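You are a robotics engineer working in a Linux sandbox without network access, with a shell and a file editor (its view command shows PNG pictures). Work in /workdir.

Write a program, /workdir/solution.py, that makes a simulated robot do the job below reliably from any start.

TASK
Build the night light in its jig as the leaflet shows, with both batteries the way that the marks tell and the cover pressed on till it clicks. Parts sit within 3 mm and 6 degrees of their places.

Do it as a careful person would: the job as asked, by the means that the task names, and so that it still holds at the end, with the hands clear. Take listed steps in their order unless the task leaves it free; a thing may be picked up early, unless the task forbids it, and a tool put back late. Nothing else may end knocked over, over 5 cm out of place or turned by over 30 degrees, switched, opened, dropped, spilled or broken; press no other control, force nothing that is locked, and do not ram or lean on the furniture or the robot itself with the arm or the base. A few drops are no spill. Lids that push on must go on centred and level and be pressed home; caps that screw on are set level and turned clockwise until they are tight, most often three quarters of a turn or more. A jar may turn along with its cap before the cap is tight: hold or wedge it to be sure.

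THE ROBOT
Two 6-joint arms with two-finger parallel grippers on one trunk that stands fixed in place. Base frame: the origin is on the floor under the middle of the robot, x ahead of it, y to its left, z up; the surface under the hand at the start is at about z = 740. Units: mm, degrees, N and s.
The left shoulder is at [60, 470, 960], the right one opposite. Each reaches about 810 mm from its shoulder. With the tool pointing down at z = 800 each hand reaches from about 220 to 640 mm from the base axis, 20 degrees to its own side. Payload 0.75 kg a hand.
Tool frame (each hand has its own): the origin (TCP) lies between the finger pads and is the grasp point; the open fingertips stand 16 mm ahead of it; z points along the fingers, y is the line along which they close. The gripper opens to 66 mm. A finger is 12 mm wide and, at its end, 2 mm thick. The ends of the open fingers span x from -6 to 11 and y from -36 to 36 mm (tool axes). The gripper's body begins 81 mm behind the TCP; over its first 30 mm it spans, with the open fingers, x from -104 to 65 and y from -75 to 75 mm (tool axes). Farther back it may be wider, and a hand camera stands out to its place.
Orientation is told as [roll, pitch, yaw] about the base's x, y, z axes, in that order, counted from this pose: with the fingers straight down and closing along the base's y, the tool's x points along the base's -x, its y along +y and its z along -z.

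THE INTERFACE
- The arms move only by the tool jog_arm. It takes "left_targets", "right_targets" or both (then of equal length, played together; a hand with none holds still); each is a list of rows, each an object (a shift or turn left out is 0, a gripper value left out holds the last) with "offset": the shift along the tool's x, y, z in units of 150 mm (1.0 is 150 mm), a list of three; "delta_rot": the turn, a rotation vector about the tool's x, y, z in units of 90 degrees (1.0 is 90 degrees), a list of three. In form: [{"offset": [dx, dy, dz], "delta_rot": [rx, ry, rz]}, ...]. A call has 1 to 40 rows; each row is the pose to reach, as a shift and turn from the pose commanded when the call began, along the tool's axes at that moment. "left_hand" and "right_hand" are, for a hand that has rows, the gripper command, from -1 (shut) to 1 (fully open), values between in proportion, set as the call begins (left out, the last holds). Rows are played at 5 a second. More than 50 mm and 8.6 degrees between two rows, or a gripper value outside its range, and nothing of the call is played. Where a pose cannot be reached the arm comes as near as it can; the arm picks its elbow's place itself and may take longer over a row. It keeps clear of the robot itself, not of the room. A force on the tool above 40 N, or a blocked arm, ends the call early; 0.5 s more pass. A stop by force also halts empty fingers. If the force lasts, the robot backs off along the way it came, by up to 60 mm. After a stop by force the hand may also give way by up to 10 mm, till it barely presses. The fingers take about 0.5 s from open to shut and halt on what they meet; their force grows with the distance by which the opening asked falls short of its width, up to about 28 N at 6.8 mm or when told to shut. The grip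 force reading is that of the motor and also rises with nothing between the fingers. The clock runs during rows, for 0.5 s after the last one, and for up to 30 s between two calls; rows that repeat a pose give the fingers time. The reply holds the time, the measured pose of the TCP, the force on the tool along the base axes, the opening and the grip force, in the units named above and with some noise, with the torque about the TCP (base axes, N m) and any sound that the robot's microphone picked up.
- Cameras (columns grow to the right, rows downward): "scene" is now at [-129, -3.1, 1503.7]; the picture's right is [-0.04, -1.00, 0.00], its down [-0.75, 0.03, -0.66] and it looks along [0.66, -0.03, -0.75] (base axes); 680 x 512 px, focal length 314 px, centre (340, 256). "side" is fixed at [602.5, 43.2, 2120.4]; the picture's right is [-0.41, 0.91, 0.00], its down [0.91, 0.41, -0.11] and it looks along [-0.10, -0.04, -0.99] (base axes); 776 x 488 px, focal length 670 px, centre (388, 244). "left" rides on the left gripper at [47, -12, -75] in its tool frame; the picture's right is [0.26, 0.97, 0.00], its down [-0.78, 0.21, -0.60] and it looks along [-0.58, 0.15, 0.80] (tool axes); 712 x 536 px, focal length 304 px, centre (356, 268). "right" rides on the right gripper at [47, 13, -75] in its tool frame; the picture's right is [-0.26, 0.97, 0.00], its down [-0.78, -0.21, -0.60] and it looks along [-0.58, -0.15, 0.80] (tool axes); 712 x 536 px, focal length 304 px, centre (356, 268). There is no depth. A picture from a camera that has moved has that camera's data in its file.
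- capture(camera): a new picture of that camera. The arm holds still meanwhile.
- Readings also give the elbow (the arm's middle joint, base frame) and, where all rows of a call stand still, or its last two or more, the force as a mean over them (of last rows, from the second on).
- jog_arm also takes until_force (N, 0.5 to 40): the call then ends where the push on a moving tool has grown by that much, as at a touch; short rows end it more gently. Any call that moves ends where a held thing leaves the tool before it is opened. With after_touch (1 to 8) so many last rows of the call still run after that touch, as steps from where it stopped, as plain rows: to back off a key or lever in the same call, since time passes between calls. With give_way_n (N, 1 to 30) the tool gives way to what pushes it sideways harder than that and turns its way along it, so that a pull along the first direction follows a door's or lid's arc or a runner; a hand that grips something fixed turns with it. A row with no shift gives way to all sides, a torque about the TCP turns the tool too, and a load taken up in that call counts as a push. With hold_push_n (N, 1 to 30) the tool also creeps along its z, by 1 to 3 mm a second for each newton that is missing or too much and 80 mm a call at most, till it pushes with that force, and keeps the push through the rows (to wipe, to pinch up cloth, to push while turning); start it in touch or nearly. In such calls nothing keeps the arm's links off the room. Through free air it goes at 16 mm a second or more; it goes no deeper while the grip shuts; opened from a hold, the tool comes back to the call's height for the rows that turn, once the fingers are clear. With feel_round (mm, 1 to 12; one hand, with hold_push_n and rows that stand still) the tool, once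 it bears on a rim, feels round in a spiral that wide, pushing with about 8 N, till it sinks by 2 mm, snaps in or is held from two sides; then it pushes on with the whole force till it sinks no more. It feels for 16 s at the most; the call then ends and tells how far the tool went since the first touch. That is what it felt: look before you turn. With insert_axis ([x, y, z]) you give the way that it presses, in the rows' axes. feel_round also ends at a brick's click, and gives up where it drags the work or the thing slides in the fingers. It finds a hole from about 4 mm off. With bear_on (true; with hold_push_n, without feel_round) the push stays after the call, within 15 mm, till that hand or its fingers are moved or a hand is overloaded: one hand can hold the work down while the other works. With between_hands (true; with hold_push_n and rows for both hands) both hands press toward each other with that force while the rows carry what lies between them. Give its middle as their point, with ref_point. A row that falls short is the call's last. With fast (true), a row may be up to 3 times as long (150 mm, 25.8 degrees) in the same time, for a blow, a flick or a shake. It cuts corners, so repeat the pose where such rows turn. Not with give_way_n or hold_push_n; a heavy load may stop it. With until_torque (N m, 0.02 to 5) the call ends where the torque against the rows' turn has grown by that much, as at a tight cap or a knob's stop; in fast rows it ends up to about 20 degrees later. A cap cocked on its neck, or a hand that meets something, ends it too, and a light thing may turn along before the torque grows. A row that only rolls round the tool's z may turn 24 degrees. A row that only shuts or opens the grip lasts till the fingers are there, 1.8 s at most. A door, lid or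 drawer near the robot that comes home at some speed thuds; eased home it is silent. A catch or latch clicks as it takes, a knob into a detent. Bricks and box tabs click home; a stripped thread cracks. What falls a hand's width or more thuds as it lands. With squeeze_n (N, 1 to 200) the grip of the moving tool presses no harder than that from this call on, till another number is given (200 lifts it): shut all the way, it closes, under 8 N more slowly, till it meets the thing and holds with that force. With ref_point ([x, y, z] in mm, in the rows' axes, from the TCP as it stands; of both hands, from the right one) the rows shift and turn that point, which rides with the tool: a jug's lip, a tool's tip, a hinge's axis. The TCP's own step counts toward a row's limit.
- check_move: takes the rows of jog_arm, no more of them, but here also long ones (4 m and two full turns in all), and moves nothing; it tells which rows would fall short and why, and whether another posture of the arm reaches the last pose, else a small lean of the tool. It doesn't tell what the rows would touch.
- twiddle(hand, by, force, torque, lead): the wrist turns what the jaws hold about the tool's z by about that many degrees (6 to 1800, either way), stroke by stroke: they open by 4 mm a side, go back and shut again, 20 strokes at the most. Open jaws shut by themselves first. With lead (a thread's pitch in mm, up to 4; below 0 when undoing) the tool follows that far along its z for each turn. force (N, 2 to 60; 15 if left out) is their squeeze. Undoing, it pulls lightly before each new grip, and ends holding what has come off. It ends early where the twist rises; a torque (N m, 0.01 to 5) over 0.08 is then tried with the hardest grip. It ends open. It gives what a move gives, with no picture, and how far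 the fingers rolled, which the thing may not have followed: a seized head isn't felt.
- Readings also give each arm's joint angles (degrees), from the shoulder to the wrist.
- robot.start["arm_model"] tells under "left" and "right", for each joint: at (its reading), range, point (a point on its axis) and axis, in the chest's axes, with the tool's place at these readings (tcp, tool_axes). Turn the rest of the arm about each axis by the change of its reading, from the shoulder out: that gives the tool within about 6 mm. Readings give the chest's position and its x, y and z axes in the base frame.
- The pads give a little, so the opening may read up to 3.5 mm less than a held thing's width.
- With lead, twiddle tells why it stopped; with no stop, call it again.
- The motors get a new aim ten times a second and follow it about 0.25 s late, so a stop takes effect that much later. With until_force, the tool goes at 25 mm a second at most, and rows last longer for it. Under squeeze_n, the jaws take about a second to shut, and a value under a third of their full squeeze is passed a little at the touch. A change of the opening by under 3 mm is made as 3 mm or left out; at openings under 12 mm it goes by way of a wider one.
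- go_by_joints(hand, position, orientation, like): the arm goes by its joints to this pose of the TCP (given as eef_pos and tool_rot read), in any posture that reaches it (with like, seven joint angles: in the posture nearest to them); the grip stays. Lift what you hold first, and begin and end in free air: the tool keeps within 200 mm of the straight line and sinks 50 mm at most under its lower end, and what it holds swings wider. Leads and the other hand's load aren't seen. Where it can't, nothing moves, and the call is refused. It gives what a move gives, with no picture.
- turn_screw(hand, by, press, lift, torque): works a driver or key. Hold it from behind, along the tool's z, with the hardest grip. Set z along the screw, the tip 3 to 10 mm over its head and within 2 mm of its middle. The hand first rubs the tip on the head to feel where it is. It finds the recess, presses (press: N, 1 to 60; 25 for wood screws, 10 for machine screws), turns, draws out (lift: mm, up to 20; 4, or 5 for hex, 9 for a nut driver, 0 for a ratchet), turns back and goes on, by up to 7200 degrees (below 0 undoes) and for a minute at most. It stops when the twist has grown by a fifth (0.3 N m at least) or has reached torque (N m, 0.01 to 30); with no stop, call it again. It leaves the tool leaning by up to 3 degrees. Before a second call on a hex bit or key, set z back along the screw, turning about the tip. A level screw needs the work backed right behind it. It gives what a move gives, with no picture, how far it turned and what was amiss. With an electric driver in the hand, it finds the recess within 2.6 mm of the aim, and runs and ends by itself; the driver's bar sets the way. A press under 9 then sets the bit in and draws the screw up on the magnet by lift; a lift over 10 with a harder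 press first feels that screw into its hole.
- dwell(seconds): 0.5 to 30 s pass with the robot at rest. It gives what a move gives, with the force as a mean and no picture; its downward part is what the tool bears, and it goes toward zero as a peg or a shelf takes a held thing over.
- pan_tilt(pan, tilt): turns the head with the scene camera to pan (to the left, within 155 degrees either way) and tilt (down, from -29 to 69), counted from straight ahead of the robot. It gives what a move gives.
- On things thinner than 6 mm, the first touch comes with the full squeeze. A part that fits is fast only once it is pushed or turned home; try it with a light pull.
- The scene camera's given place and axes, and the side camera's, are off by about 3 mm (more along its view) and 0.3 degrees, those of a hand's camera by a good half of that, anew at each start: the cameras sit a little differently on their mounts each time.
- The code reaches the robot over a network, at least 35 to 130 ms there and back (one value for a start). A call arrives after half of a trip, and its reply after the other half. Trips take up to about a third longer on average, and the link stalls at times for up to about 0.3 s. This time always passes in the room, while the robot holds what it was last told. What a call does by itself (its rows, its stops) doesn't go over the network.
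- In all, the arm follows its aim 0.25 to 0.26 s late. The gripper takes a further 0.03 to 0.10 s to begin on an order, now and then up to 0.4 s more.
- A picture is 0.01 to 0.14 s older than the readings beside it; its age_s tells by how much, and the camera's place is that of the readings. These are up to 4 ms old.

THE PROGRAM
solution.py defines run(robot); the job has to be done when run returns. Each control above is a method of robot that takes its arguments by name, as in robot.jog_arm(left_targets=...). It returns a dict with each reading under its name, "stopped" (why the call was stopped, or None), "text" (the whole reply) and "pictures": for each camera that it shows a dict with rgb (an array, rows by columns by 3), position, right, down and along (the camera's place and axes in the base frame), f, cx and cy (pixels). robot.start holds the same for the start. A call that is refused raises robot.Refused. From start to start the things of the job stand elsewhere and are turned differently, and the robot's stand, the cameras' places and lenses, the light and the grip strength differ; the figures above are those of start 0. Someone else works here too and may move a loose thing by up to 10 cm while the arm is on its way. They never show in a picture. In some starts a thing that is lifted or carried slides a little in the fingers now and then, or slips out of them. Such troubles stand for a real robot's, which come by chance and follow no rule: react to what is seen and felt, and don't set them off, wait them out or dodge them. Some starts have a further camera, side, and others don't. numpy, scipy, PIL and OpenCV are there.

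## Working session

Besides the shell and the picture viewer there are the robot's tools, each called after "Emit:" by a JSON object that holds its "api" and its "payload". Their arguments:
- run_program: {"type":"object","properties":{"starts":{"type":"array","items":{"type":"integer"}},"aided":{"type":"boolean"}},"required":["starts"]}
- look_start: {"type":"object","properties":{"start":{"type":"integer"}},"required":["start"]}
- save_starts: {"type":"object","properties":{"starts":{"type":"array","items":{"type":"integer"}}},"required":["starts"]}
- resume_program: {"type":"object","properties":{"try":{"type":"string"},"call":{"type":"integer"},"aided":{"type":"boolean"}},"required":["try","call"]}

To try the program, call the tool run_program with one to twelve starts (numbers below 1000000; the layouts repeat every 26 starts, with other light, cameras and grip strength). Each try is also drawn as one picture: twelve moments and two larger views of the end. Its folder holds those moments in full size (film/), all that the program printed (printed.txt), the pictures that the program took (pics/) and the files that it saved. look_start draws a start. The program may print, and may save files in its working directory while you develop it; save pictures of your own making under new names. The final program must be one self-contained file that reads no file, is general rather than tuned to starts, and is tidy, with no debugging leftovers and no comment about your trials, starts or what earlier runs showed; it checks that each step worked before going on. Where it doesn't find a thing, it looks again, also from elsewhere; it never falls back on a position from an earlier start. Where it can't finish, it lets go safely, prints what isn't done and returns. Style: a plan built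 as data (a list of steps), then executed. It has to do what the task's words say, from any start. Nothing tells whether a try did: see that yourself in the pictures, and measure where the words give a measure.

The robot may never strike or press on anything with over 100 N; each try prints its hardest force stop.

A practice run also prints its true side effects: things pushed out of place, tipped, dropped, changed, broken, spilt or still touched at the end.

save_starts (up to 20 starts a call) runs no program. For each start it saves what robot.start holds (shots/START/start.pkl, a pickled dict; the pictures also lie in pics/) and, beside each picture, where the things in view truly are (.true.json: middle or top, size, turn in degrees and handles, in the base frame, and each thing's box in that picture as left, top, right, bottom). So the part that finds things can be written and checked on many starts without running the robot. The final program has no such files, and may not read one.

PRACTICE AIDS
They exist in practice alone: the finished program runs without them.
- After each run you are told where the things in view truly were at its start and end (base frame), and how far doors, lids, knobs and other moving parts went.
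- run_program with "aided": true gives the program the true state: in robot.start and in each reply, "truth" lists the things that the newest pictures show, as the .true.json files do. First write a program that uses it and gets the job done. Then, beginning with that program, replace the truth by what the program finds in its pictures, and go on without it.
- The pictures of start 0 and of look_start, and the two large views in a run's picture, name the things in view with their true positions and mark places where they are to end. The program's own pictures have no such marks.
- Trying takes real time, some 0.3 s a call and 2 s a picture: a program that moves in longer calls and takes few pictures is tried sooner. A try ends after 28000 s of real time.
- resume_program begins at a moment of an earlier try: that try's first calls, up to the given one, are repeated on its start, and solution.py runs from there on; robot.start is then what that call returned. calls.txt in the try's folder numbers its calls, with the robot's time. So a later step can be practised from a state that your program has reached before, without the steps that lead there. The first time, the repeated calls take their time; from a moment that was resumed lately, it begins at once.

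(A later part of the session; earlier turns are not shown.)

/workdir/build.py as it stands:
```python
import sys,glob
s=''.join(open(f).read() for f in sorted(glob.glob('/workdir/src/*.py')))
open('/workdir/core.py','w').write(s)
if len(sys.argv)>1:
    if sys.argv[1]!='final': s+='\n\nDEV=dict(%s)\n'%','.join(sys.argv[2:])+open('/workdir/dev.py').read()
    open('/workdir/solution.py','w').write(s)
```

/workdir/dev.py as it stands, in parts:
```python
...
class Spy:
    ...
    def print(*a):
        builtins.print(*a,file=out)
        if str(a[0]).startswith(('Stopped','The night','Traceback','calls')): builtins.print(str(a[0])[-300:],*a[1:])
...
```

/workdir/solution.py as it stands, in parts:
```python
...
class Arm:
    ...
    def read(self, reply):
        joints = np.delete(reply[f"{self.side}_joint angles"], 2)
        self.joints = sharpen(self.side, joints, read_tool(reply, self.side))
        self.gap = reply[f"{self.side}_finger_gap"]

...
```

Emit:
{"api": "run_program", "payload": {"starts": [171,172,173,174,175,176,177,178,179,180,181,182], "aided": true}}

```text
start 171: the program ran to its end; ended at 631 s after 368 calls; force stops 0; side effects: none; picture: runs/055_start171/film.png
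truly, at the start (base frame, mm): light bar middle [600.0, 210.0, 759.0], turned -90.0 degrees; meadow pane middle [535.0, -300.0, 776.0], turned -90.0 degrees; mountain pane middle [600.0, -300.0, 795.0], turned -90.0 degrees; sun pane middle [665.0, -300.0, 814.0], turned -90.0 degrees; battery middle [471.0, 78.0, 747.0], turned -175.0 degrees; battery middle [491.0, 163.0, 755.0], turned -173.0 degrees; wooden cover middle [403.0, -52.0, 761.0], turned 128.0 degrees
truly, at the end (base frame, mm): light bar middle [590.0, -50.0, 777.0], turned -90.0 degrees; meadow pane middle [578.0, -50.0, 815.0], turned -90.0 degrees; mountain pane middle [590.0, -50.0, 834.0], turned -90.0 degrees; sun pane middle [602.0, -49.0, 852.0], turned -90.0 degrees; battery middle [590.0, -79.0, 765.0], turned -90.0 degrees; battery middle [590.0, -21.0, 765.0], turned -90.0 degrees; wooden cover middle [590.0, -50.0, 775.0], turned 90.0 degrees
The night light is built.
calls 368 pictures 126 real 964 cpu 44 MB 318

start 172: the program ran to its end; ended at 518 s after 301 calls; force stops 0; side effects: none; picture: runs/055_start172/film.png
truly, at the start (base frame, mm): light bar middle [550.0, 310.0, 759.0], turned -90.0 degrees; meadow pane middle [485.0, -200.0, 776.0], turned -90.0 degrees; mountain pane middle [550.0, -200.0, 795.0], turned -90.0 degrees; sun pane middle [615.0, -200.0, 814.0], turned -90.0 degrees; battery middle [620.0, 245.0, 755.0], turned -6.0 degrees; battery middle [736.0, 304.0, 747.0], turned 103.0 degrees; wooden cover middle [335.0, 29.0, 761.0], turned -67.0 degrees; night light chassis middle [540.0, 50.0, 764.0], turned -90.0 degrees
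truly, at the end (base frame, mm): light bar middle [540.0, 50.0, 777.0], turned -90.0 degrees; meadow pane middle [528.0, 50.0, 815.0], turned -90.0 degrees; mountain pane middle [540.0, 50.0, 834.0], turned -90.0 degrees; sun pane middle [552.0, 50.0, 852.0], turned -90.0 degrees; battery middle [540.0, 21.0, 766.0], turned -91.0 degrees; battery middle [540.0, 79.0, 765.0], turned -90.0 degrees; wooden cover middle [540.0, 50.0, 775.0], turned 90.0 degrees
The night light is built.
calls 301 pictures 112 real 850 cpu 34 MB 272

start 173: the program ran to its end; ended at 572 s after 331 calls; force stops 0; side effects: none; picture: runs/055_start173/film.png
truly, at the start (base frame, mm): light bar middle [550.0, 160.0, 759.0], turned -90.0 degrees; meadow pane middle [485.0, -350.0, 776.0], turned -90.0 degrees; mountain pane middle [550.0, -350.0, 795.0], turned -90.0 degrees; sun pane middle [615.0, -350.0, 814.0], turned -90.0 degrees; battery middle [418.0, -95.0, 747.0], turned 117.0 degrees; battery middle [613.0, -197.0, 747.0], turned 142.0 degrees; wooden cover middle [553.0, 342.0, 761.0], turned 2.0 degrees
truly, at the end (base frame, mm): light bar middle [540.0, -100.0, 777.0], turned -90.0 degrees; meadow pane middle [528.0, -100.0, 815.0], turned -90.0 degrees; mountain pane middle [540.0, -100.0, 834.0], turned -90.0 degrees; sun pane middle [552.0, -100.0, 852.0], turned -90.0 degrees; battery middle [540.0, -71.0, 765.0], turned -90.0 degrees; battery middle [540.0, -129.0, 765.0], turned -90.0 degrees; wooden cover middle [540.0, -100.0, 775.0], turned -90.0 degrees
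The night light is built.
calls 331 pictures 119 real 926 cpu 52 MB 310

start 174: the program ran to its end; ended at 532 s after 313 calls; force stops 0; side effects: none; picture: runs/055_start174/film.png
truly, at the start (base frame, mm): light bar middle [550.0, 260.0, 759.0], turned -90.0 degrees; meadow pane middle [485.0, -250.0, 776.0], turned -90.0 degrees; mountain pane middle [550.0, -250.0, 795.0], turned -90.0 degrees; sun pane middle [615.0, -250.0, 814.0], turned -90.0 degrees; battery middle [372.0, -8.0, 747.0], turned 156.0 degrees; battery middle [471.0, 149.0, 752.0], turned -75.0 degrees; wooden cover middle [705.0, 251.0, 767.0], turned -15.0 degrees; night light chassis middle [540.0, 0.0, 764.0], turned -90.0 degrees
truly, at the end (base frame, mm): light bar middle [540.0, 0.0, 777.0], turned -90.0 degrees; meadow pane middle [528.0, 0.0, 815.0], turned -90.0 degrees; mountain pane middle [540.0, 0.0, 834.0], turned -90.0 degrees; sun pane middle [552.0, 0.0, 852.0], turned -90.0 degrees; battery middle [540.0, -29.0, 765.0], turned -90.0 degrees; battery middle [540.0, 29.0, 765.0], turned -91.0 degrees; wooden cover middle [540.0, 0.0, 775.0], turned -90.0 degrees
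The night light is built.
calls 313 pictures 118 real 859 cpu 33 MB 277

start 175: the program ran to its end; ended at 640 s after 377 calls; force stops 0; side effects: none; picture: runs/055_start175/film.png
truly, at the start (base frame, mm): light bar middle [550.0, 160.0, 759.0], turned -90.0 degrees; meadow pane middle [485.0, -350.0, 776.0], turned -90.0 degrees; mountain pane middle [550.0, -350.0, 795.0], turned -90.0 degrees; sun pane middle [615.0, -350.0, 814.0], turned -90.0 degrees; battery middle [333.0, 159.0, 747.0], turned -72.0 degrees; battery middle [618.0, 276.0, 752.0], turned 80.0 degrees; wooden cover middle [664.0, 111.0, 769.0], turned 116.0 degrees; night light chassis middle [540.0, -100.0, 764.0], turned -90.0 degrees
truly, at the end (base frame, mm): light bar middle [540.0, -99.0, 777.0], turned -91.0 degrees; meadow pane middle [528.0, -99.0, 815.0], turned -90.0 degrees; mountain pane middle [540.0, -99.0, 834.0], turned -90.0 degrees; sun pane middle [552.0, -99.0, 852.0], turned -90.0 degrees; battery middle [540.0, -129.0, 765.0], turned -90.0 degrees; battery middle [540.0, -71.0, 765.0], turned -90.0 degrees; wooden cover middle [540.0, -100.0, 775.0], turned 90.0 degrees
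The night light is built.
calls 377 pictures 129 real 1017 cpu 55 MB 330

start 176: the program ran to its end; ended at 508 s after 297 calls; force stops 0; side effects: none; picture: runs/055_start176/film.png
truly, at the start (base frame, mm): light bar middle [550.0, 160.0, 759.0], turned -90.0 degrees; meadow pane middle [485.0, -350.0, 776.0], turned -90.0 degrees; mountain pane middle [550.0, -350.0, 795.0], turned -90.0 degrees; sun pane middle [615.0, -350.0, 814.0], turned -90.0 degrees; battery middle [440.0, -101.0, 747.0], turned 180.0 degrees; battery middle [360.0, 52.0, 747.0], turned -131.0 degrees; wooden cover middle [643.0, -114.0, 761.0], turned -95.0 degrees; night light chassis middle [540.0, -100.0, 764.0], turned -90.0 degrees
truly, at the end (base frame, mm): light bar middle [539.0, -100.0, 777.0], turned -90.0 degrees; meadow pane middle [527.0, -99.0, 815.0], turned -90.0 degrees; mountain pane middle [540.0, -99.0, 834.0], turned -90.0 degrees; sun pane middle [552.0, -99.0, 852.0], turned -90.0 degrees; battery middle [540.0, -129.0, 765.0], turned -90.0 degrees; battery middle [540.0, -71.0, 765.0], turned -90.0 degrees; wooden cover middle [540.0, -100.0, 775.0], turned -90.0 degrees
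The night light is built.
calls 297 pictures 111 real 826 cpu 49 MB 314

start 177: the program ran to its end; ended at 482 s after 290 calls; force stops 0; side effects: none; picture: runs/055_start177/film.png
truly, at the start (base frame, mm): light bar middle [550.0, 260.0, 759.0], turned -90.0 degrees; meadow pane middle [485.0, -250.0, 776.0], turned -90.0 degrees; mountain pane middle [550.0, -250.0, 795.0], turned -90.0 degrees; sun pane middle [615.0, -250.0, 814.0], turned -90.0 degrees; battery middle [457.0, 199.0, 755.0], turned -101.0 degrees; battery middle [362.0, -11.0, 747.0], turned 41.0 degrees; wooden cover middle [677.0, 296.0, 768.0], turned 28.0 degrees; night light chassis middle [540.0, 0.0, 764.0], turned -90.0 degrees
truly, at the end (base frame, mm): light bar middle [540.0, 0.0, 777.0], turned -90.0 degrees; meadow pane middle [529.0, -1.0, 815.0], turned -90.0 degrees; mountain pane middle [541.0, 0.0, 834.0], turned -90.0 degrees; sun pane middle [553.0, -1.0, 852.0], turned -90.0 degrees; battery middle [540.0, 29.0, 766.0], turned -90.0 degrees; battery middle [540.0, -29.0, 766.0], turned -90.0 degrees; wooden cover middle [540.0, 0.0, 775.0], turned -90.0 degrees
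The night light is built.
calls 290 pictures 109 real 800 cpu 30 MB 264

start 178: the program ran to its end; ended at 539 s after 325 calls; force stops 0; side effects: none; picture: runs/055_start178/film.png
truly, at the start (base frame, mm): light bar middle [550.0, 260.0, 759.0], turned -90.0 degrees; meadow pane middle [485.0, -250.0, 776.0], turned -90.0 degrees; mountain pane middle [550.0, -250.0, 795.0], turned -90.0 degrees; sun pane middle [615.0, -250.0, 814.0], turned -90.0 degrees; battery middle [451.0, 199.0, 755.0], turned 40.0 degrees; battery middle [432.0, 32.0, 747.0], turned 121.0 degrees; wooden cover middle [348.0, 84.0, 761.0], turned -88.0 degrees; night light chassis middle [540.0, 0.0, 764.0], turned -90.0 degrees
truly, at the end (base frame, mm): light bar middle [540.0, 0.0, 777.0], turned -90.0 degrees; meadow pane middle [528.0, 1.0, 815.0], turned -90.0 degrees; mountain pane middle [540.0, 0.0, 834.0], turned -90.0 degrees; sun pane middle [552.0, 0.0, 852.0], turned -90.0 degrees; battery middle [540.0, 29.0, 765.0], turned -91.0 degrees; battery middle [540.0, -29.0, 765.0], turned -90.0 degrees; wooden cover middle [540.0, 0.0, 775.0], turned -90.0 degrees
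The night light is built.
calls 325 pictures 118 real 860 cpu 33 MB 276

start 179: the program ran to its end; ended at 559 s after 323 calls; force stops 0; side effects: none; picture: runs/055_start179/film.png
truly, at the start (base frame, mm): light bar middle [550.0, 260.0, 759.0], turned -90.0 degrees; meadow pane middle [485.0, -250.0, 776.0], turned -90.0 degrees; mountain pane middle [550.0, -250.0, 795.0], turned -90.0 degrees; sun pane middle [615.0, -250.0, 814.0], turned -90.0 degrees; battery middle [692.0, 266.0, 747.0], turned 154.0 degrees; battery middle [608.0, 252.0, 755.0], turned 88.0 degrees; wooden cover middle [326.0, 59.0, 761.0], turned 171.0 degrees
truly, at the end (base frame, mm): light bar middle [541.0, 0.0, 777.0], turned -90.0 degrees; meadow pane middle [528.0, -1.0, 815.0], turned -90.0 degrees; mountain pane middle [540.0, 0.0, 834.0], turned -90.0 degrees; sun pane middle [552.0, 1.0, 852.0], turned -90.0 degrees; battery middle [540.0, 29.0, 765.0], turned -90.0 degrees; battery middle [540.0, -29.0, 765.0], turned -90.0 degrees; wooden cover middle [540.0, 0.0, 775.0], turned -90.0 degrees
The night light is built.
calls 323 pictures 115 real 878 cpu 35 MB 278

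start 180: the program ran to its end; ended at 534 s after 321 calls; force stops 0; side effects: none; picture: runs/055_start180/film.png
truly, at the start (base frame, mm): light bar middle [550.0, 260.0, 759.0], turned -90.0 degrees; meadow pane middle [485.0, -250.0, 776.0], turned -90.0 degrees; mountain pane middle [550.0, -250.0, 795.0], turned -90.0 degrees; sun pane middle [615.0, -250.0, 814.0], turned -90.0 degrees; battery middle [428.0, 55.0, 747.0], turned -21.0 degrees; battery middle [656.0, 128.0, 747.0], turned -98.0 degrees; wooden cover middle [632.0, 301.0, 769.0], turned -89.0 degrees; night light chassis middle [540.0, 0.0, 764.0], turned -90.0 degrees
truly, at the end (base frame, mm): light bar middle [540.0, 1.0, 777.0], turned -90.0 degrees; meadow pane middle [528.0, 1.0, 815.0], turned -90.0 degrees; mountain pane middle [540.0, 1.0, 834.0], turned -90.0 degrees; sun pane middle [552.0, 1.0, 852.0], turned -90.0 degrees; battery middle [540.0, -29.0, 765.0], turned -90.0 degrees; battery middle [540.0, 29.0, 766.0], turned -90.0 degrees; wooden cover middle [540.0, 0.0, 775.0], turned -90.0 degrees
The night light is built.
calls 321 pictures 117 real 875 cpu 37 MB 273

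start 181: the program ran to its end; ended at 708 s after 419 calls; force stops 0; side effects: none; picture: runs/055_start181/film.png
truly, at the start (base frame, mm): light bar middle [550.0, 160.0, 759.0], turned -90.0 degrees; meadow pane middle [485.0, -350.0, 776.0], turned -90.0 degrees; mountain pane middle [550.0, -350.0, 795.0], turned -90.0 degrees; sun pane middle [615.0, -350.0, 814.0], turned -90.0 degrees; battery middle [426.0, 258.0, 753.0], turned -5.0 degrees; battery middle [394.0, -29.0, 747.0], turned 85.0 degrees; wooden cover middle [690.0, 246.0, 765.0], turned 125.0 degrees; night light chassis middle [540.0, -100.0, 764.0], turned -90.0 degrees
truly, at the end (base frame, mm): light bar middle [539.0, -100.0, 777.0], turned -90.0 degrees; meadow pane middle [528.0, -99.0, 815.0], turned -90.0 degrees; mountain pane middle [540.0, -99.0, 834.0], turned -90.0 degrees; sun pane middle [552.0, -99.0, 852.0], turned -90.0 degrees; battery middle [540.0, -71.0, 765.0], turned -90.0 degrees; battery middle [540.0, -129.0, 765.0], turned -90.0 degrees; wooden cover middle [540.0, -100.0, 775.0], turned -90.0 degrees
The night light is built.
calls 419 pictures 142 real 1081 cpu 59 MB 321

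start 182: the program ran to its end; ended at 497 s after 321 calls; force stops 0; side effects: none; picture: runs/055_start182/film.png
truly, at the start (base frame, mm): light bar middle [550.0, 260.0, 759.0], turned -90.0 degrees; meadow pane middle [485.0, -250.0, 776.0], turned -90.0 degrees; mountain pane middle [550.0, -250.0, 795.0], turned -90.0 degrees; sun pane middle [615.0, -250.0, 814.0], turned -90.0 degrees; battery middle [443.0, 81.0, 747.0], turned 162.0 degrees; battery middle [453.0, 10.0, 747.0], turned -8.0 degrees; wooden cover middle [620.0, 260.0, 769.0], turned -89.0 degrees; night light chassis middle [540.0, 0.0, 764.0], turned -90.0 degrees
truly, at the end (base frame, mm): light bar middle [540.0, 1.0, 777.0], turned -90.0 degrees; meadow pane middle [529.0, 0.0, 815.0], turned -90.0 degrees; mountain pane middle [540.0, 0.0, 834.0], turned -90.0 degrees; sun pane middle [553.0, 0.0, 852.0], turned -90.0 degrees; battery middle [540.0, 29.0, 765.0], turned -90.0 degrees; battery middle [540.0, -29.0, 765.0], turned -89.0 degrees; wooden cover middle [540.0, 0.0, 775.0], turned -90.0 degrees
The night light is built.
calls 321 pictures 117 real 834 cpu 34 MB 271
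```

```bash
cd /workdir && ./sm.sh 055 | cut -c1-330 && python build.py final && python - <<'P'
import ast,re,collections
s=open('solution.py').read();t=ast.parse(s)
names=collections.Counter(re.findall(r'[A-Za-z_]\w*',s))
defs=set()
for n in ast.walk(t):
    if isinstance(n,(ast.FunctionDef,ast.ClassDef)): defs.add(n.name)
    elif isinstance(n,ast.Name) and isinstance(n.ctx,ast.Store): defs.add(n.id)
    elif isinstance(n,ast.Attribute) and isinstance(n.ctx,ast.Store): defs.add(n.attr)
    elif isinstance(n,ast.alias): defs.add((n.asname or n.name).split('.')[0])
    elif isinstance(n,ast.arg): defs.add(n.arg)
print('used once:',sorted(d for d in defs if names[d]<2))
print('lines',s.count('\n'),'longest',max(map(len,s.split('\n'))))
for k in ('open(','pickle','truth','print(','imwrite','DEV','time.'): print(k,[i+1 for i,l in enumerate(s.split('\n')) if k in l])
P
sed -n 1,30p solution.py; grep -n '#' solution.py | grep -v -- '-----' | sed -n 1,80p | cut -c1-170
```

```text
055_start171 [firs] L2>rest R7. push+ [seco] L0>rest R2. push+ [ligh] L2>rest R5. [cove] R3r4. push- push+ [mead] R1. [moun] R2. [sun] R6r4.. [withdraw] | OK 
055_start172 [firs] L8er-12>rest L1. push+ [seco] L2. push+ [ligh] L0. [cove] L2r4. push+ [mead] R2. [moun] R3.. [sun] R3. [withdraw] | OK 
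055_start173 [firs] R0 [seco] R1. push+ [ligh] L1>rest R1. [cove] L0>rest R0. push+ [mead] R0r2. [moun] R1. [sun] R0.... [withdraw] | OK 
055_start174 [firs] srch(9 first battery True) L6. push- push+ [seco] R1. push+ [ligh] L1. [cove] L2. push+ [mead] R1. [moun] R2.. UP [sun] R1. [withdraw] | OK 
055_start175 [firs] L0>rest {#30 the first battery is not where it was} L0r-6>rest R1 {#59 the first battery is not where it was} srch(18 first battery True) R1. push+ [seco] R6r12. push- push+ [ligh] L1>rest R2. [cove] L1>rest R0. push+ [mead] R1r2. [moun] R1. [sun] R0. [withdraw] | OK 
055_start176 [firs] R1 {#31 the first battery is not where it was} srch(11 first battery True) R2. push+ [seco] R0 [ligh] L1>rest R1. [cove] R6r4. push+ [mead] R0r2. [moun] R1. [sun] R0. [withdraw] | OK 
055_start177 [firs] L2r6. push+ [seco] L6r-6. push+ [ligh] L1... [cove] L1. push+ [mead] R1. [moun] R2. [sun] R2. [withdraw] | OK 
055_start178 [firs] L2. push- push+ [seco] L1>rest R1. push+ [ligh] L1. [cove] R1. push+ [mead] R1.. [moun] R2. [sun] R1.. [withdraw] | OK 
055_start179 [firs] L2>rest L3. push+ [seco] L1>rest R3. push+ [ligh] L1. [cove] L3r4. push+ [mead] R1. [moun] R2. [sun] R2. [withdraw] | OK 
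055_start180 [firs] L13er12>rest L2. push+ [seco] srch(26 second battery True [432.1) L5r6. push+ [ligh] L2r3.. [cove] L1. push+ [mead] R1. [moun] R2... [sun] R1. [withdraw] | OK 
055_start181 [firs] L0>rest R1. push- push- push- [seco] R0. push+ [ligh] L1>rest R1.. [cove] L2>rest <!#223 jog_arm stopped in row 8 (left hand): the held thing left the tool; the commanded pose is now the measur> {#223 the left arm was stopped: stopped in row 8 (left hand): the held thing left t} srch(73 cover True) L2>rest R0
055_start182 [firs] L5r6. push+ [seco] L5. push- push+ [ligh] L5. [cove] L1. push+ [mead] R1.. [moun] R2. UP [sun] R1. [withdraw] | OK 
used once: ['__getitem__', 'run']
lines 2101 longest 133
open( []
pickle []
truth []
print( [2099, 2101]
imwrite []
DEV []
time. []
"""Builds the night light: two batteries, the light bar, the cover and three panes, in the leaflet's order.

The head camera finds the things roughly. The hand cameras then match shape models to the edges that they
see, and one Kalman filter holds the poses of all things together with the errors of both arms. While one
hand sets a part, the other hand's camera watches from the far side.
"""
from collections import Counter
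from dataclasses import dataclass, replace
from functools import lru_cache, partial
from itertools import permutations, product
from operator import attrgetter, itemgetter
from types import SimpleNamespace

import cv2
import numpy as np
from scipy.spatial.transform import Rotation

# ---------------------------------------------------------------- geometry (mm, degrees)

X, Y, Z = np.eye(3)


def turn(vector):
    return Rotation.from_rotvec(vector, degrees=True).as_matrix()


def frame(position=(0, 0, 0), axes=np.eye(3)):
    pose = np.eye(4)
    pose[:3, :3], pose[:3, 3] = axes, position
    return pose
93:# Colours as shares of the table's white, and how far brightness (as a logarithm) and hue may stray.
196:# Each has x along its length, -y to its front and z up from its underside (a battery: from its axis).
204:    solids: list            # what the cameras see
205:    hull: list              # what the arms keep clear of
206:    signs: tuple = ()       # for the search: (paint, whether it is there, points)
207:    yaws: tuple = ()        # the turns that the search tries
208:    pitch: float = 8.0      # the search's grid
209:    blur: float = 0.0       # detail finer than this is averaged for the search
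210:    level: float = 0.0      # its usual height over the table
211:    holds: tuple = ()       # where the fingertips may go: (x, y, z, turn about z, width, cost)
212:    margins: tuple = ()     # how much wider than that the fingers may open: (mm, cost)
213:    slants: tuple = ()      # how the hand may be rolled against it for a whole carry: (degrees, cost)
214:    picks: tuple = ()       # how the hand may be turned against it at a pick: (poses, costs)
215:    puts: tuple = ()        # how it may be turned against its seat at a put
216:    two_ended: bool = True  # whether it is the same when turned end for end
217:    echoes: tuple = ()      # shifts that lay most of its pattern on itself
218:    sight: tuple = (0.35, 1, -0.75)  # the way from the right in which the other hand watches it go into its seat
219:    entry: float = 0.0      # how far over its seat it first meets the guides
220:    caught: float = 0.0     # how far over its seat the guides surely have it
221:    astray: float = 3.5     # how far beside its seat they surely don't
222:    berth: float = 3.0      # how far the fingers had best keep from its neighbours
223:    headroom: float = 0.0   # the rise that frees it from its seat, and the open fingers from it
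224:    standoff: float = 0.0   # how far behind its seat it arrives, to be clear of its neighbour
225:    touches: tuple = ()     # like holds: where the fingertips may press it home or stand it upright
226:    pinches: tuple = ()     # like holds: where the open fingers may go round it when it lies too far off for a hold
227:    tilts: tuple = ()       # like picks: how the hand may be turned for a touch or a pinch
228:    forces: tuple = ()      # the forces to press it home with, through the grip and then with the fingertips
```

Emit:
{"api": "run_program", "payload": {"starts": [2014,2015,2016,2017,2018,2019,2020,2021,2022,2023,2024,2025], "aided": false}}

```text
start 2014: the program ran to its end; ended at 607 s after 331 calls; force stops 0; side effects: none; picture: runs/056_start2014/film.png
truly, at the start (base frame, mm): light bar middle [550.0, 160.0, 759.0], turned -90.0 degrees; meadow pane middle [485.0, -350.0, 776.0], turned -90.0 degrees; mountain pane middle [550.0, -350.0, 795.0], turned -90.0 degrees; sun pane middle [615.0, -350.0, 814.0], turned -90.0 degrees; battery middle [572.0, 321.0, 747.0], turned -75.0 degrees; battery middle [477.0, -157.0, 747.0], turned 61.0 degrees; wooden cover middle [649.0, 140.0, 769.0], turned -109.0 degrees; night light chassis middle [540.0, -100.0, 764.0], turned -90.0 degrees
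truly, at the end (base frame, mm): light bar middle [539.0, -100.0, 777.0], turned -90.0 degrees; meadow pane middle [527.0, -100.0, 815.0], turned -90.0 degrees; mountain pane middle [540.0, -99.0, 834.0], turned -90.0 degrees; sun pane middle [551.0, -99.0, 852.0], turned -90.0 degrees; battery middle [540.0, -71.0, 765.0], turned -90.0 degrees; battery middle [540.0, -129.0, 765.0], turned -90.0 degrees; wooden cover middle [540.0, -100.0, 775.0], turned -90.0 degrees
The night light is built.

start 2015: the program ran to its end; ended at 451 s after 276 calls; force stops 0; side effects: none; picture: runs/056_start2015/film.png
truly, at the start (base frame, mm): light bar middle [550.0, 310.0, 759.0], turned -90.0 degrees; meadow pane middle [485.0, -200.0, 776.0], turned -90.0 degrees; mountain pane middle [550.0, -200.0, 795.0], turned -90.0 degrees; sun pane middle [615.0, -200.0, 814.0], turned -90.0 degrees; battery middle [367.0, 121.0, 747.0], turned -23.0 degrees; battery middle [503.0, 353.0, 755.0], turned 98.0 degrees; wooden cover middle [620.0, 310.0, 769.0], turned -90.0 degrees; night light chassis middle [540.0, 50.0, 764.0], turned -90.0 degrees
truly, at the end (base frame, mm): light bar middle [540.0, 51.0, 777.0], turned -90.0 degrees; meadow pane middle [528.0, 49.0, 815.0], turned -90.0 degrees; mountain pane middle [540.0, 50.0, 834.0], turned -90.0 degrees; sun pane middle [552.0, 50.0, 852.0], turned -90.0 degrees; battery middle [540.0, 21.0, 765.0], turned -90.0 degrees; battery middle [540.0, 79.0, 765.0], turned -90.0 degrees; wooden cover middle [540.0, 50.0, 775.0], turned -90.0 degrees
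The night light is built.

start 2016: the program ran to its end; ended at 619 s after 361 calls; force stops 0; side effects: none; picture: runs/056_start2016/film.png
truly, at the start (base frame, mm): light bar middle [600.0, 210.0, 759.0], turned -90.0 degrees; meadow pane middle [535.0, -300.0, 776.0], turned -90.0 degrees; mountain pane middle [600.0, -300.0, 795.0], turned -90.0 degrees; sun pane middle [665.0, -300.0, 814.0], turned -90.0 degrees; battery middle [446.0, -53.0, 747.0], turned 100.0 degrees; battery middle [662.0, 211.0, 755.0], turned -12.0 degrees; wooden cover middle [454.0, 207.0, 766.0], turned 73.0 degrees
truly, at the end (base frame, mm): light bar middle [590.0, -50.0, 777.0], turned -90.0 degrees; meadow pane middle [578.0, -50.0, 815.0], turned -90.0 degrees; mountain pane middle [590.0, -50.0, 834.0], turned -90.0 degrees; sun pane middle [602.0, -49.0, 852.0], turned -90.0 degrees; battery middle [590.0, -79.0, 765.0], turned -90.0 degrees; battery middle [590.0, -21.0, 765.0], turned -91.0 degrees; wooden cover middle [590.0, -50.0, 775.0], turned 90.0 degrees
The night light is built.

start 2017: the program ran to its end; ended at 2808 s after 813 calls; force stops 0; side effects: none; picture: runs/056_start2017/film.png
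truly, at the start (base frame, mm): light bar middle [600.0, 210.0, 759.0], turned -90.0 degrees; meadow pane middle [535.0, -300.0, 776.0], turned -90.0 degrees; mountain pane middle [600.0, -300.0, 795.0], turned -90.0 degrees; sun pane middle [665.0, -300.0, 814.0], turned -90.0 degrees; battery middle [471.0, 78.0, 747.0], turned -175.0 degrees; battery middle [491.0, 163.0, 755.0], turned -173.0 degrees; wooden cover middle [403.0, -52.0, 761.0], turned 128.0 degrees
truly, at the end (base frame, mm): light bar middle [523.0, -73.0, 743.0], turned -87.0 degrees; meadow pane middle [535.0, -300.0, 776.0], turned -90.0 degrees; mountain pane middle [600.0, -300.0, 795.0], turned -90.0 degrees; sun pane middle [665.0, -300.0, 814.0], turned -90.0 degrees; battery middle [590.0, -79.0, 765.0], turned -90.0 degrees; battery middle [590.0, -21.0, 766.0], turned -90.0 degrees; wooden cover middle [403.0, -52.0, 761.0], turned 128.0 degrees
Stopped because neither hand can turn the light bar over. Not done: fit the light bar; fit the cover; fit the meadow pane; fit the mountain pane; fit the sun pane; check that the mountain pane still stands upright; make sure of the mountain pane; make sure of the sun pane; take the hands clear

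start 2018: the program ran to its end; ended at 527 s after 323 calls; force stops 0; side effects: none; picture: runs/056_start2018/film.png
truly, at the start (base frame, mm): light bar middle [550.0, 310.0, 759.0], turned -90.0 degrees; meadow pane middle [485.0, -200.0, 776.0], turned -90.0 degrees; mountain pane middle [550.0, -200.0, 795.0], turned -90.0 degrees; sun pane middle [615.0, -200.0, 814.0], turned -90.0 degrees; battery middle [620.0, 245.0, 755.0], turned -6.0 degrees; battery middle [736.0, 304.0, 747.0], turned 103.0 degrees; wooden cover middle [335.0, 29.0, 761.0], turned -67.0 degrees
truly, at the end (base frame, mm): light bar middle [539.0, 51.0, 777.0], turned -90.0 degrees; meadow pane middle [527.0, 50.0, 815.0], turned -90.0 degrees; mountain pane middle [539.0, 50.0, 834.0], turned -90.0 degrees; sun pane middle [552.0, 50.0, 852.0], turned -90.0 degrees; battery middle [540.0, 21.0, 765.0], turned -89.0 degrees; battery middle [540.0, 79.0, 765.0], turned -89.0 degrees; wooden cover middle [540.0, 50.0, 775.0], turned 90.0 degrees
The night light is built.

start 2019: the program ran to its end; ended at 564 s after 316 calls; force stops 0; side effects: none; picture: runs/056_start2019/film.png
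truly, at the start (base frame, mm): light bar middle [550.0, 160.0, 759.0], turned -90.0 degrees; meadow pane middle [485.0, -350.0, 776.0], turned -90.0 degrees; mountain pane middle [550.0, -350.0, 795.0], turned -90.0 degrees; sun pane middle [615.0, -350.0, 814.0], turned -90.0 degrees; battery middle [418.0, -95.0, 747.0], turned 117.0 degrees; battery middle [613.0, -197.0, 747.0], turned 142.0 degrees; wooden cover middle [553.0, 342.0, 761.0], turned 2.0 degrees; night light chassis middle [540.0, -100.0, 764.0], turned -90.0 degrees
truly, at the end (base frame, mm): light bar middle [540.0, -100.0, 777.0], turned -90.0 degrees; meadow pane middle [528.0, -99.0, 815.0], turned -90.0 degrees; mountain pane middle [540.0, -99.0, 834.0], turned -90.0 degrees; sun pane middle [552.0, -99.0, 852.0], turned -90.0 degrees; battery middle [540.0, -71.0, 765.0], turned -90.0 degrees; battery middle [540.0, -129.0, 765.0], turned -90.0 degrees; wooden cover middle [540.0, -100.0, 775.0], turned -90.0 degrees
The night light is built.

start 2020: the program ran to its end; ended at 508 s after 314 calls; force stops 0; side effects: none; picture: runs/056_start2020/film.png
truly, at the start (base frame, mm): light bar middle [550.0, 260.0, 759.0], turned -90.0 degrees; meadow pane middle [485.0, -250.0, 776.0], turned -90.0 degrees; mountain pane middle [550.0, -250.0, 795.0], turned -90.0 degrees; sun pane middle [615.0, -250.0, 814.0], turned -90.0 degrees; battery middle [372.0, -8.0, 747.0], turned 156.0 degrees; battery middle [471.0, 149.0, 752.0], turned -75.0 degrees; wooden cover middle [705.0, 251.0, 767.0], turned -15.0 degrees; night light chassis middle [540.0, 0.0, 764.0], turned -90.0 degrees
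truly, at the end (base frame, mm): light bar middle [541.0, 1.0, 777.0], turned -90.0 degrees; meadow pane middle [529.0, 0.0, 815.0], turned -90.0 degrees; mountain pane middle [541.0, 0.0, 834.0], turned -90.0 degrees; sun pane middle [553.0, 1.0, 852.0], turned -90.0 degrees; battery middle [541.0, -29.0, 766.0], turned -90.0 degrees; battery middle [541.0, 29.0, 765.0], turned -90.0 degrees; wooden cover middle [541.0, 0.0, 775.0], turned -90.0 degrees
The night light is built.

start 2021: the program ran to its end; ended at 720 s after 399 calls; force stops 0; side effects: none; picture: runs/056_start2021/film.png
truly, at the start (base frame, mm): light bar middle [550.0, 160.0, 759.0], turned -90.0 degrees; meadow pane middle [485.0, -350.0, 776.0], turned -90.0 degrees; mountain pane middle [550.0, -350.0, 795.0], turned -90.0 degrees; sun pane middle [615.0, -350.0, 814.0], turned -90.0 degrees; battery middle [333.0, 159.0, 747.0], turned -72.0 degrees; battery middle [618.0, 276.0, 752.0], turned 80.0 degrees; wooden cover middle [664.0, 111.0, 769.0], turned 116.0 degrees; night light chassis middle [540.0, -100.0, 764.0], turned -90.0 degrees
truly, at the end (base frame, mm): light bar middle [539.0, -100.0, 777.0], turned -90.0 degrees; meadow pane middle [528.0, -100.0, 815.0], turned -90.0 degrees; mountain pane middle [540.0, -100.0, 834.0], turned -90.0 degrees; sun pane middle [552.0, -99.0, 852.0], turned -90.0 degrees; battery middle [540.0, -129.0, 765.0], turned -90.0 degrees; battery middle [540.0, -71.0, 765.0], turned -90.0 degrees; wooden cover middle [540.0, -100.0, 775.0], turned 90.0 degrees
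The night light is built.

start 2022: the program ran to its end; ended at 609 s after 360 calls; force stops 0; side effects: none; picture: runs/056_start2022/film.png
truly, at the start (base frame, mm): light bar middle [550.0, 160.0, 759.0], turned -90.0 degrees; meadow pane middle [485.0, -350.0, 776.0], turned -90.0 degrees; mountain pane middle [550.0, -350.0, 795.0], turned -90.0 degrees; sun pane middle [615.0, -350.0, 814.0], turned -90.0 degrees; battery middle [440.0, -101.0, 747.0], turned 180.0 degrees; battery middle [360.0, 52.0, 747.0], turned -131.0 degrees; wooden cover middle [643.0, -114.0, 761.0], turned -95.0 degrees; night light chassis middle [540.0, -100.0, 764.0], turned -90.0 degrees
truly, at the end (base frame, mm): light bar middle [540.0, -100.0, 777.0], turned -90.0 degrees; meadow pane middle [529.0, -100.0, 815.0], turned -90.0 degrees; mountain pane middle [541.0, -100.0, 834.0], turned -90.0 degrees; sun pane middle [553.0, -100.0, 852.0], turned -90.0 degrees; battery middle [540.0, -129.0, 765.0], turned -90.0 degrees; battery middle [540.0, -71.0, 766.0], turned -90.0 degrees; wooden cover middle [540.0, -100.0, 775.0], turned -90.0 degrees
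The night light is built.

start 2023: the program ran to its end; ended at 512 s after 306 calls; force stops 0; side effects: none; picture: runs/056_start2023/film.png
truly, at the start (base frame, mm): light bar middle [550.0, 260.0, 759.0], turned -90.0 degrees; meadow pane middle [485.0, -250.0, 776.0], turned -90.0 degrees; mountain pane middle [550.0, -250.0, 795.0], turned -90.0 degrees; sun pane middle [615.0, -250.0, 814.0], turned -90.0 degrees; battery middle [457.0, 199.0, 755.0], turned -101.0 degrees; battery middle [362.0, -11.0, 747.0], turned 41.0 degrees; wooden cover middle [677.0, 296.0, 768.0], turned 28.0 degrees; night light chassis middle [540.0, 0.0, 764.0], turned -90.0 degrees
truly, at the end (base frame, mm): light bar middle [540.0, 0.0, 777.0], turned -90.0 degrees; meadow pane middle [528.0, -1.0, 815.0], turned -90.0 degrees; mountain pane middle [541.0, 0.0, 834.0], turned -90.0 degrees; sun pane middle [552.0, 0.0, 852.0], turned -90.0 degrees; battery middle [541.0, 29.0, 765.0], turned -90.0 degrees; battery middle [541.0, -29.0, 765.0], turned -90.0 degrees; wooden cover middle [540.0, 0.0, 775.0], turned -90.0 degrees
The night light is built.

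start 2024: the program ran to its end; ended at 542 s after 308 calls; force stops 0; side effects: none; picture: runs/056_start2024/film.png
truly, at the start (base frame, mm): light bar middle [550.0, 260.0, 759.0], turned -90.0 degrees; meadow pane middle [485.0, -250.0, 776.0], turned -90.0 degrees; mountain pane middle [550.0, -250.0, 795.0], turned -90.0 degrees; sun pane middle [615.0, -250.0, 814.0], turned -90.0 degrees; battery middle [451.0, 199.0, 755.0], turned 40.0 degrees; battery middle [432.0, 32.0, 747.0], turned 121.0 degrees; wooden cover middle [348.0, 84.0, 761.0], turned -88.0 degrees; night light chassis middle [540.0, 0.0, 764.0], turned -90.0 degrees
truly, at the end (base frame, mm): light bar middle [540.0, 0.0, 777.0], turned -90.0 degrees; meadow pane middle [528.0, -1.0, 815.0], turned -90.0 degrees; mountain pane middle [540.0, -1.0, 834.0], turned -90.0 degrees; sun pane middle [551.0, 1.0, 852.0], turned -90.0 degrees; battery middle [540.0, 29.0, 765.0], turned -90.0 degrees; battery middle [540.0, -29.0, 765.0], turned -90.0 degrees; wooden cover middle [540.0, 0.0, 775.0], turned -90.0 degrees
The night light is built.

start 2025: the program ran to its end; ended at 591 s after 334 calls; force stops 0; side effects: none; picture: runs/056_start2025/film.png
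truly, at the start (base frame, mm): light bar middle [550.0, 260.0, 759.0], turned -90.0 degrees; meadow pane middle [485.0, -250.0, 776.0], turned -90.0 degrees; mountain pane middle [550.0, -250.0, 795.0], turned -90.0 degrees; sun pane middle [615.0, -250.0, 814.0], turned -90.0 degrees; battery middle [692.0, 266.0, 747.0], turned 154.0 degrees; battery middle [608.0, 252.0, 755.0], turned 88.0 degrees; wooden cover middle [326.0, 59.0, 761.0], turned 171.0 degrees; night light chassis middle [540.0, 0.0, 764.0], turned -90.0 degrees
truly, at the end (base frame, mm): light bar middle [540.0, 0.0, 777.0], turned -90.0 degrees; meadow pane middle [528.0, -1.0, 815.0], turned -90.0 degrees; mountain pane middle [540.0, -1.0, 834.0], turned -90.0 degrees; sun pane middle [552.0, 0.0, 852.0], turned -90.0 degrees; battery middle [540.0, 29.0, 765.0], turned -90.0 degrees; battery middle [540.0, -29.0, 765.0], turned -91.0 degrees; wooden cover middle [540.0, 0.0, 775.0], turned -90.0 degrees
The night light is built.
```

```bash
cd /workdir && cp solution.py old/solution_056.py && rm -rf old/src_056 && cp -r src old/src_056 && ls runs/056_start2017 runs/056_start2017/film && ls runs/056_start2017/pics | wc -l && awk '{printf "%s:%s:%s  ", $1,$2,substr($4,1,4)} NR%14==0{print ""}' runs/056_start2017/calls.txt | sed -n 9,24p
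```

```text
runs/056_start2017:
calls.txt
film
film.png
pics
printed.txt
solution.py

runs/056_start2017/film:
00_0s.png
01_114s.png
02_300s.png
03_649s.png
04_903s.png
05_1214s.png
06_1571s.png
07_1816s.png
08_2064s.png
09_2309s.png
10_2557s.png
11_2808s.png
674
113:223.4:capt  114:226.1:jog_  115:226.2:capt  116:228.8:jog_  117:230.7:jog_  118:231.6:jog_  119:233.0:jog_  120:235.2:jog_  121:240.0:jog_  122:245.2:jog_  123:245.3:capt  124:245.5:capt  125:247.8:jog_  126:247.8:capt  
127:248.0:capt  128:250.5:jog_  129:250.6:capt  130:250.7:capt  131:253.0:jog_  132:254.2:jog_  133:255.4:jog_  134:256.5:jog_  135:256.6:capt  136:256.8:capt  137:260.5:jog_  138:264.1:jog_  139:264.9:go_b  140:266.2:jog_  
141:268.2:jog_  142:271.0:jog_  143:271.1:capt  144:284.5:jog_  145:288.7:jog_  146:288.7:capt  147:291.2:jog_  148:291.3:capt  149:293.8:jog_  150:293.9:capt  151:296.2:jog_  152:298.2:jog_  153:299.6:jog_  154:301.6:jog_  
155:307.5:jog_  156:307.5:capt  157:311.1:jog_  158:312.2:jog_  159:313.4:jog_  160:314.8:jog_  161:316.8:jog_  162:325.2:jog_  163:328.6:jog_  164:330.0:jog_  165:330.1:capt  166:332.8:jog_  167:339.6:jog_  168:339.6:capt  
169:341.7:jog_  170:341.8:capt  171:344.0:jog_  172:344.1:capt  173:346.1:jog_  174:348.1:jog_  175:349.4:jog_  176:351.2:jog_  177:354.6:jog_  178:355.4:go_b  179:356.8:jog_  180:358.6:jog_  181:362.4:jog_  182:363.8:jog_  
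183:363.8:capt  184:373.9:jog_  185:375.0:pan_  186:375.1:capt  187:383.4:jog_  188:383.4:capt  189:391.4:jog_  190:391.4:capt  191:398.4:jog_  192:398.4:capt  193:406.7:jog_  194:408.1:jog_  195:408.2:capt  196:412.4:jog_  
197:412.5:capt  198:417.0:jog_  199:417.1:capt  200:421.6:jog_  201:421.6:capt  202:426.2:jog_  203:426.3:capt  204:432.0:jog_  205:432.1:capt  206:437.8:jog_  207:437.9:capt  208:442.2:jog_  209:442.3:capt  210:448.8:jog_  
211:452.8:jog_  212:453.9:pan_  213:453.9:capt  214:459.8:jog_  215:459.8:capt  216:494.8:jog_  217:495.9:pan_  218:495.9:capt  219:503.8:jog_  220:503.9:capt  221:511.4:jog_  222:511.4:capt  223:517.7:jog_  224:517.8:capt  
225:525.2:jog_  226:525.3:capt  227:529.3:jog_  228:529.4:capt  229:533.4:jog_  230:533.5:capt  231:538.0:jog_  232:538.1:capt  233:541.6:jog_  234:541.7:capt  235:547.4:jog_  236:547.5:capt  237:553.7:jog_  238:553.7:capt  
239:558.2:jog_  240:558.3:capt  241:564.7:jog_  242:568.7:jog_  243:569.8:pan_  244:569.9:capt  245:576.0:jog_  246:576.1:capt  247:611.3:jog_  248:612.4:pan_  249:612.5:capt  250:620.7:jog_  251:620.8:capt  252:628.9:jog_  
253:628.9:capt  254:635.4:jog_  255:635.4:capt  256:644.5:jog_  257:644.5:capt  258:648.9:jog_  259:648.9:capt  260:653.6:jog_  261:653.6:capt  262:658.5:jog_  263:658.6:capt  264:663.6:jog_  265:663.7:capt  266:669.2:jog_  
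267:669.3:capt  268:675.2:jog_  269:675.3:capt  270:680.3:jog_  271:680.4:capt  272:688.1:jog_  273:692.1:jog_  274:693.2:pan_  275:693.3:capt  276:699.5:jog_  277:699.5:capt  278:734.7:jog_  279:735.8:pan_  280:735.8:capt  
281:742.9:jog_  282:742.9:capt  283:755.1:jog_  284:755.1:capt  285:762.5:jog_  286:762.5:capt  287:769.6:jog_  288:769.7:capt  289:773.7:jog_  290:773.8:capt  291:778.0:jog_  292:778.0:capt  293:782.4:jog_  294:782.5:capt  
295:787.3:jog_  296:787.3:capt  297:792.7:jog_  298:792.8:capt  299:798.0:jog_  300:798.0:capt  301:802.8:jog_  302:802.9:capt  303:808.3:jog_  304:812.5:jog_  305:813.6:pan_  306:813.6:capt  307:819.5:jog_  308:819.6:capt  
309:854.5:jog_  310:855.6:pan_  311:855.7:capt  312:863.7:jog_  313:863.8:capt  314:871.4:jog_  315:871.5:capt  316:878.5:jog_  317:878.5:capt  318:885.7:jog_  319:885.8:capt  320:889.6:jog_  321:889.6:capt  322:893.8:jog_  
323:893.9:capt  324:898.5:jog_  325:898.5:capt  326:903.2:jog_  327:903.3:capt  328:908.6:jog_  329:908.7:capt  330:914.3:jog_  331:914.4:capt  332:918.9:jog_  333:918.9:capt  334:925.5:jog_  335:929.5:jog_  336:930.6:pan_  
```

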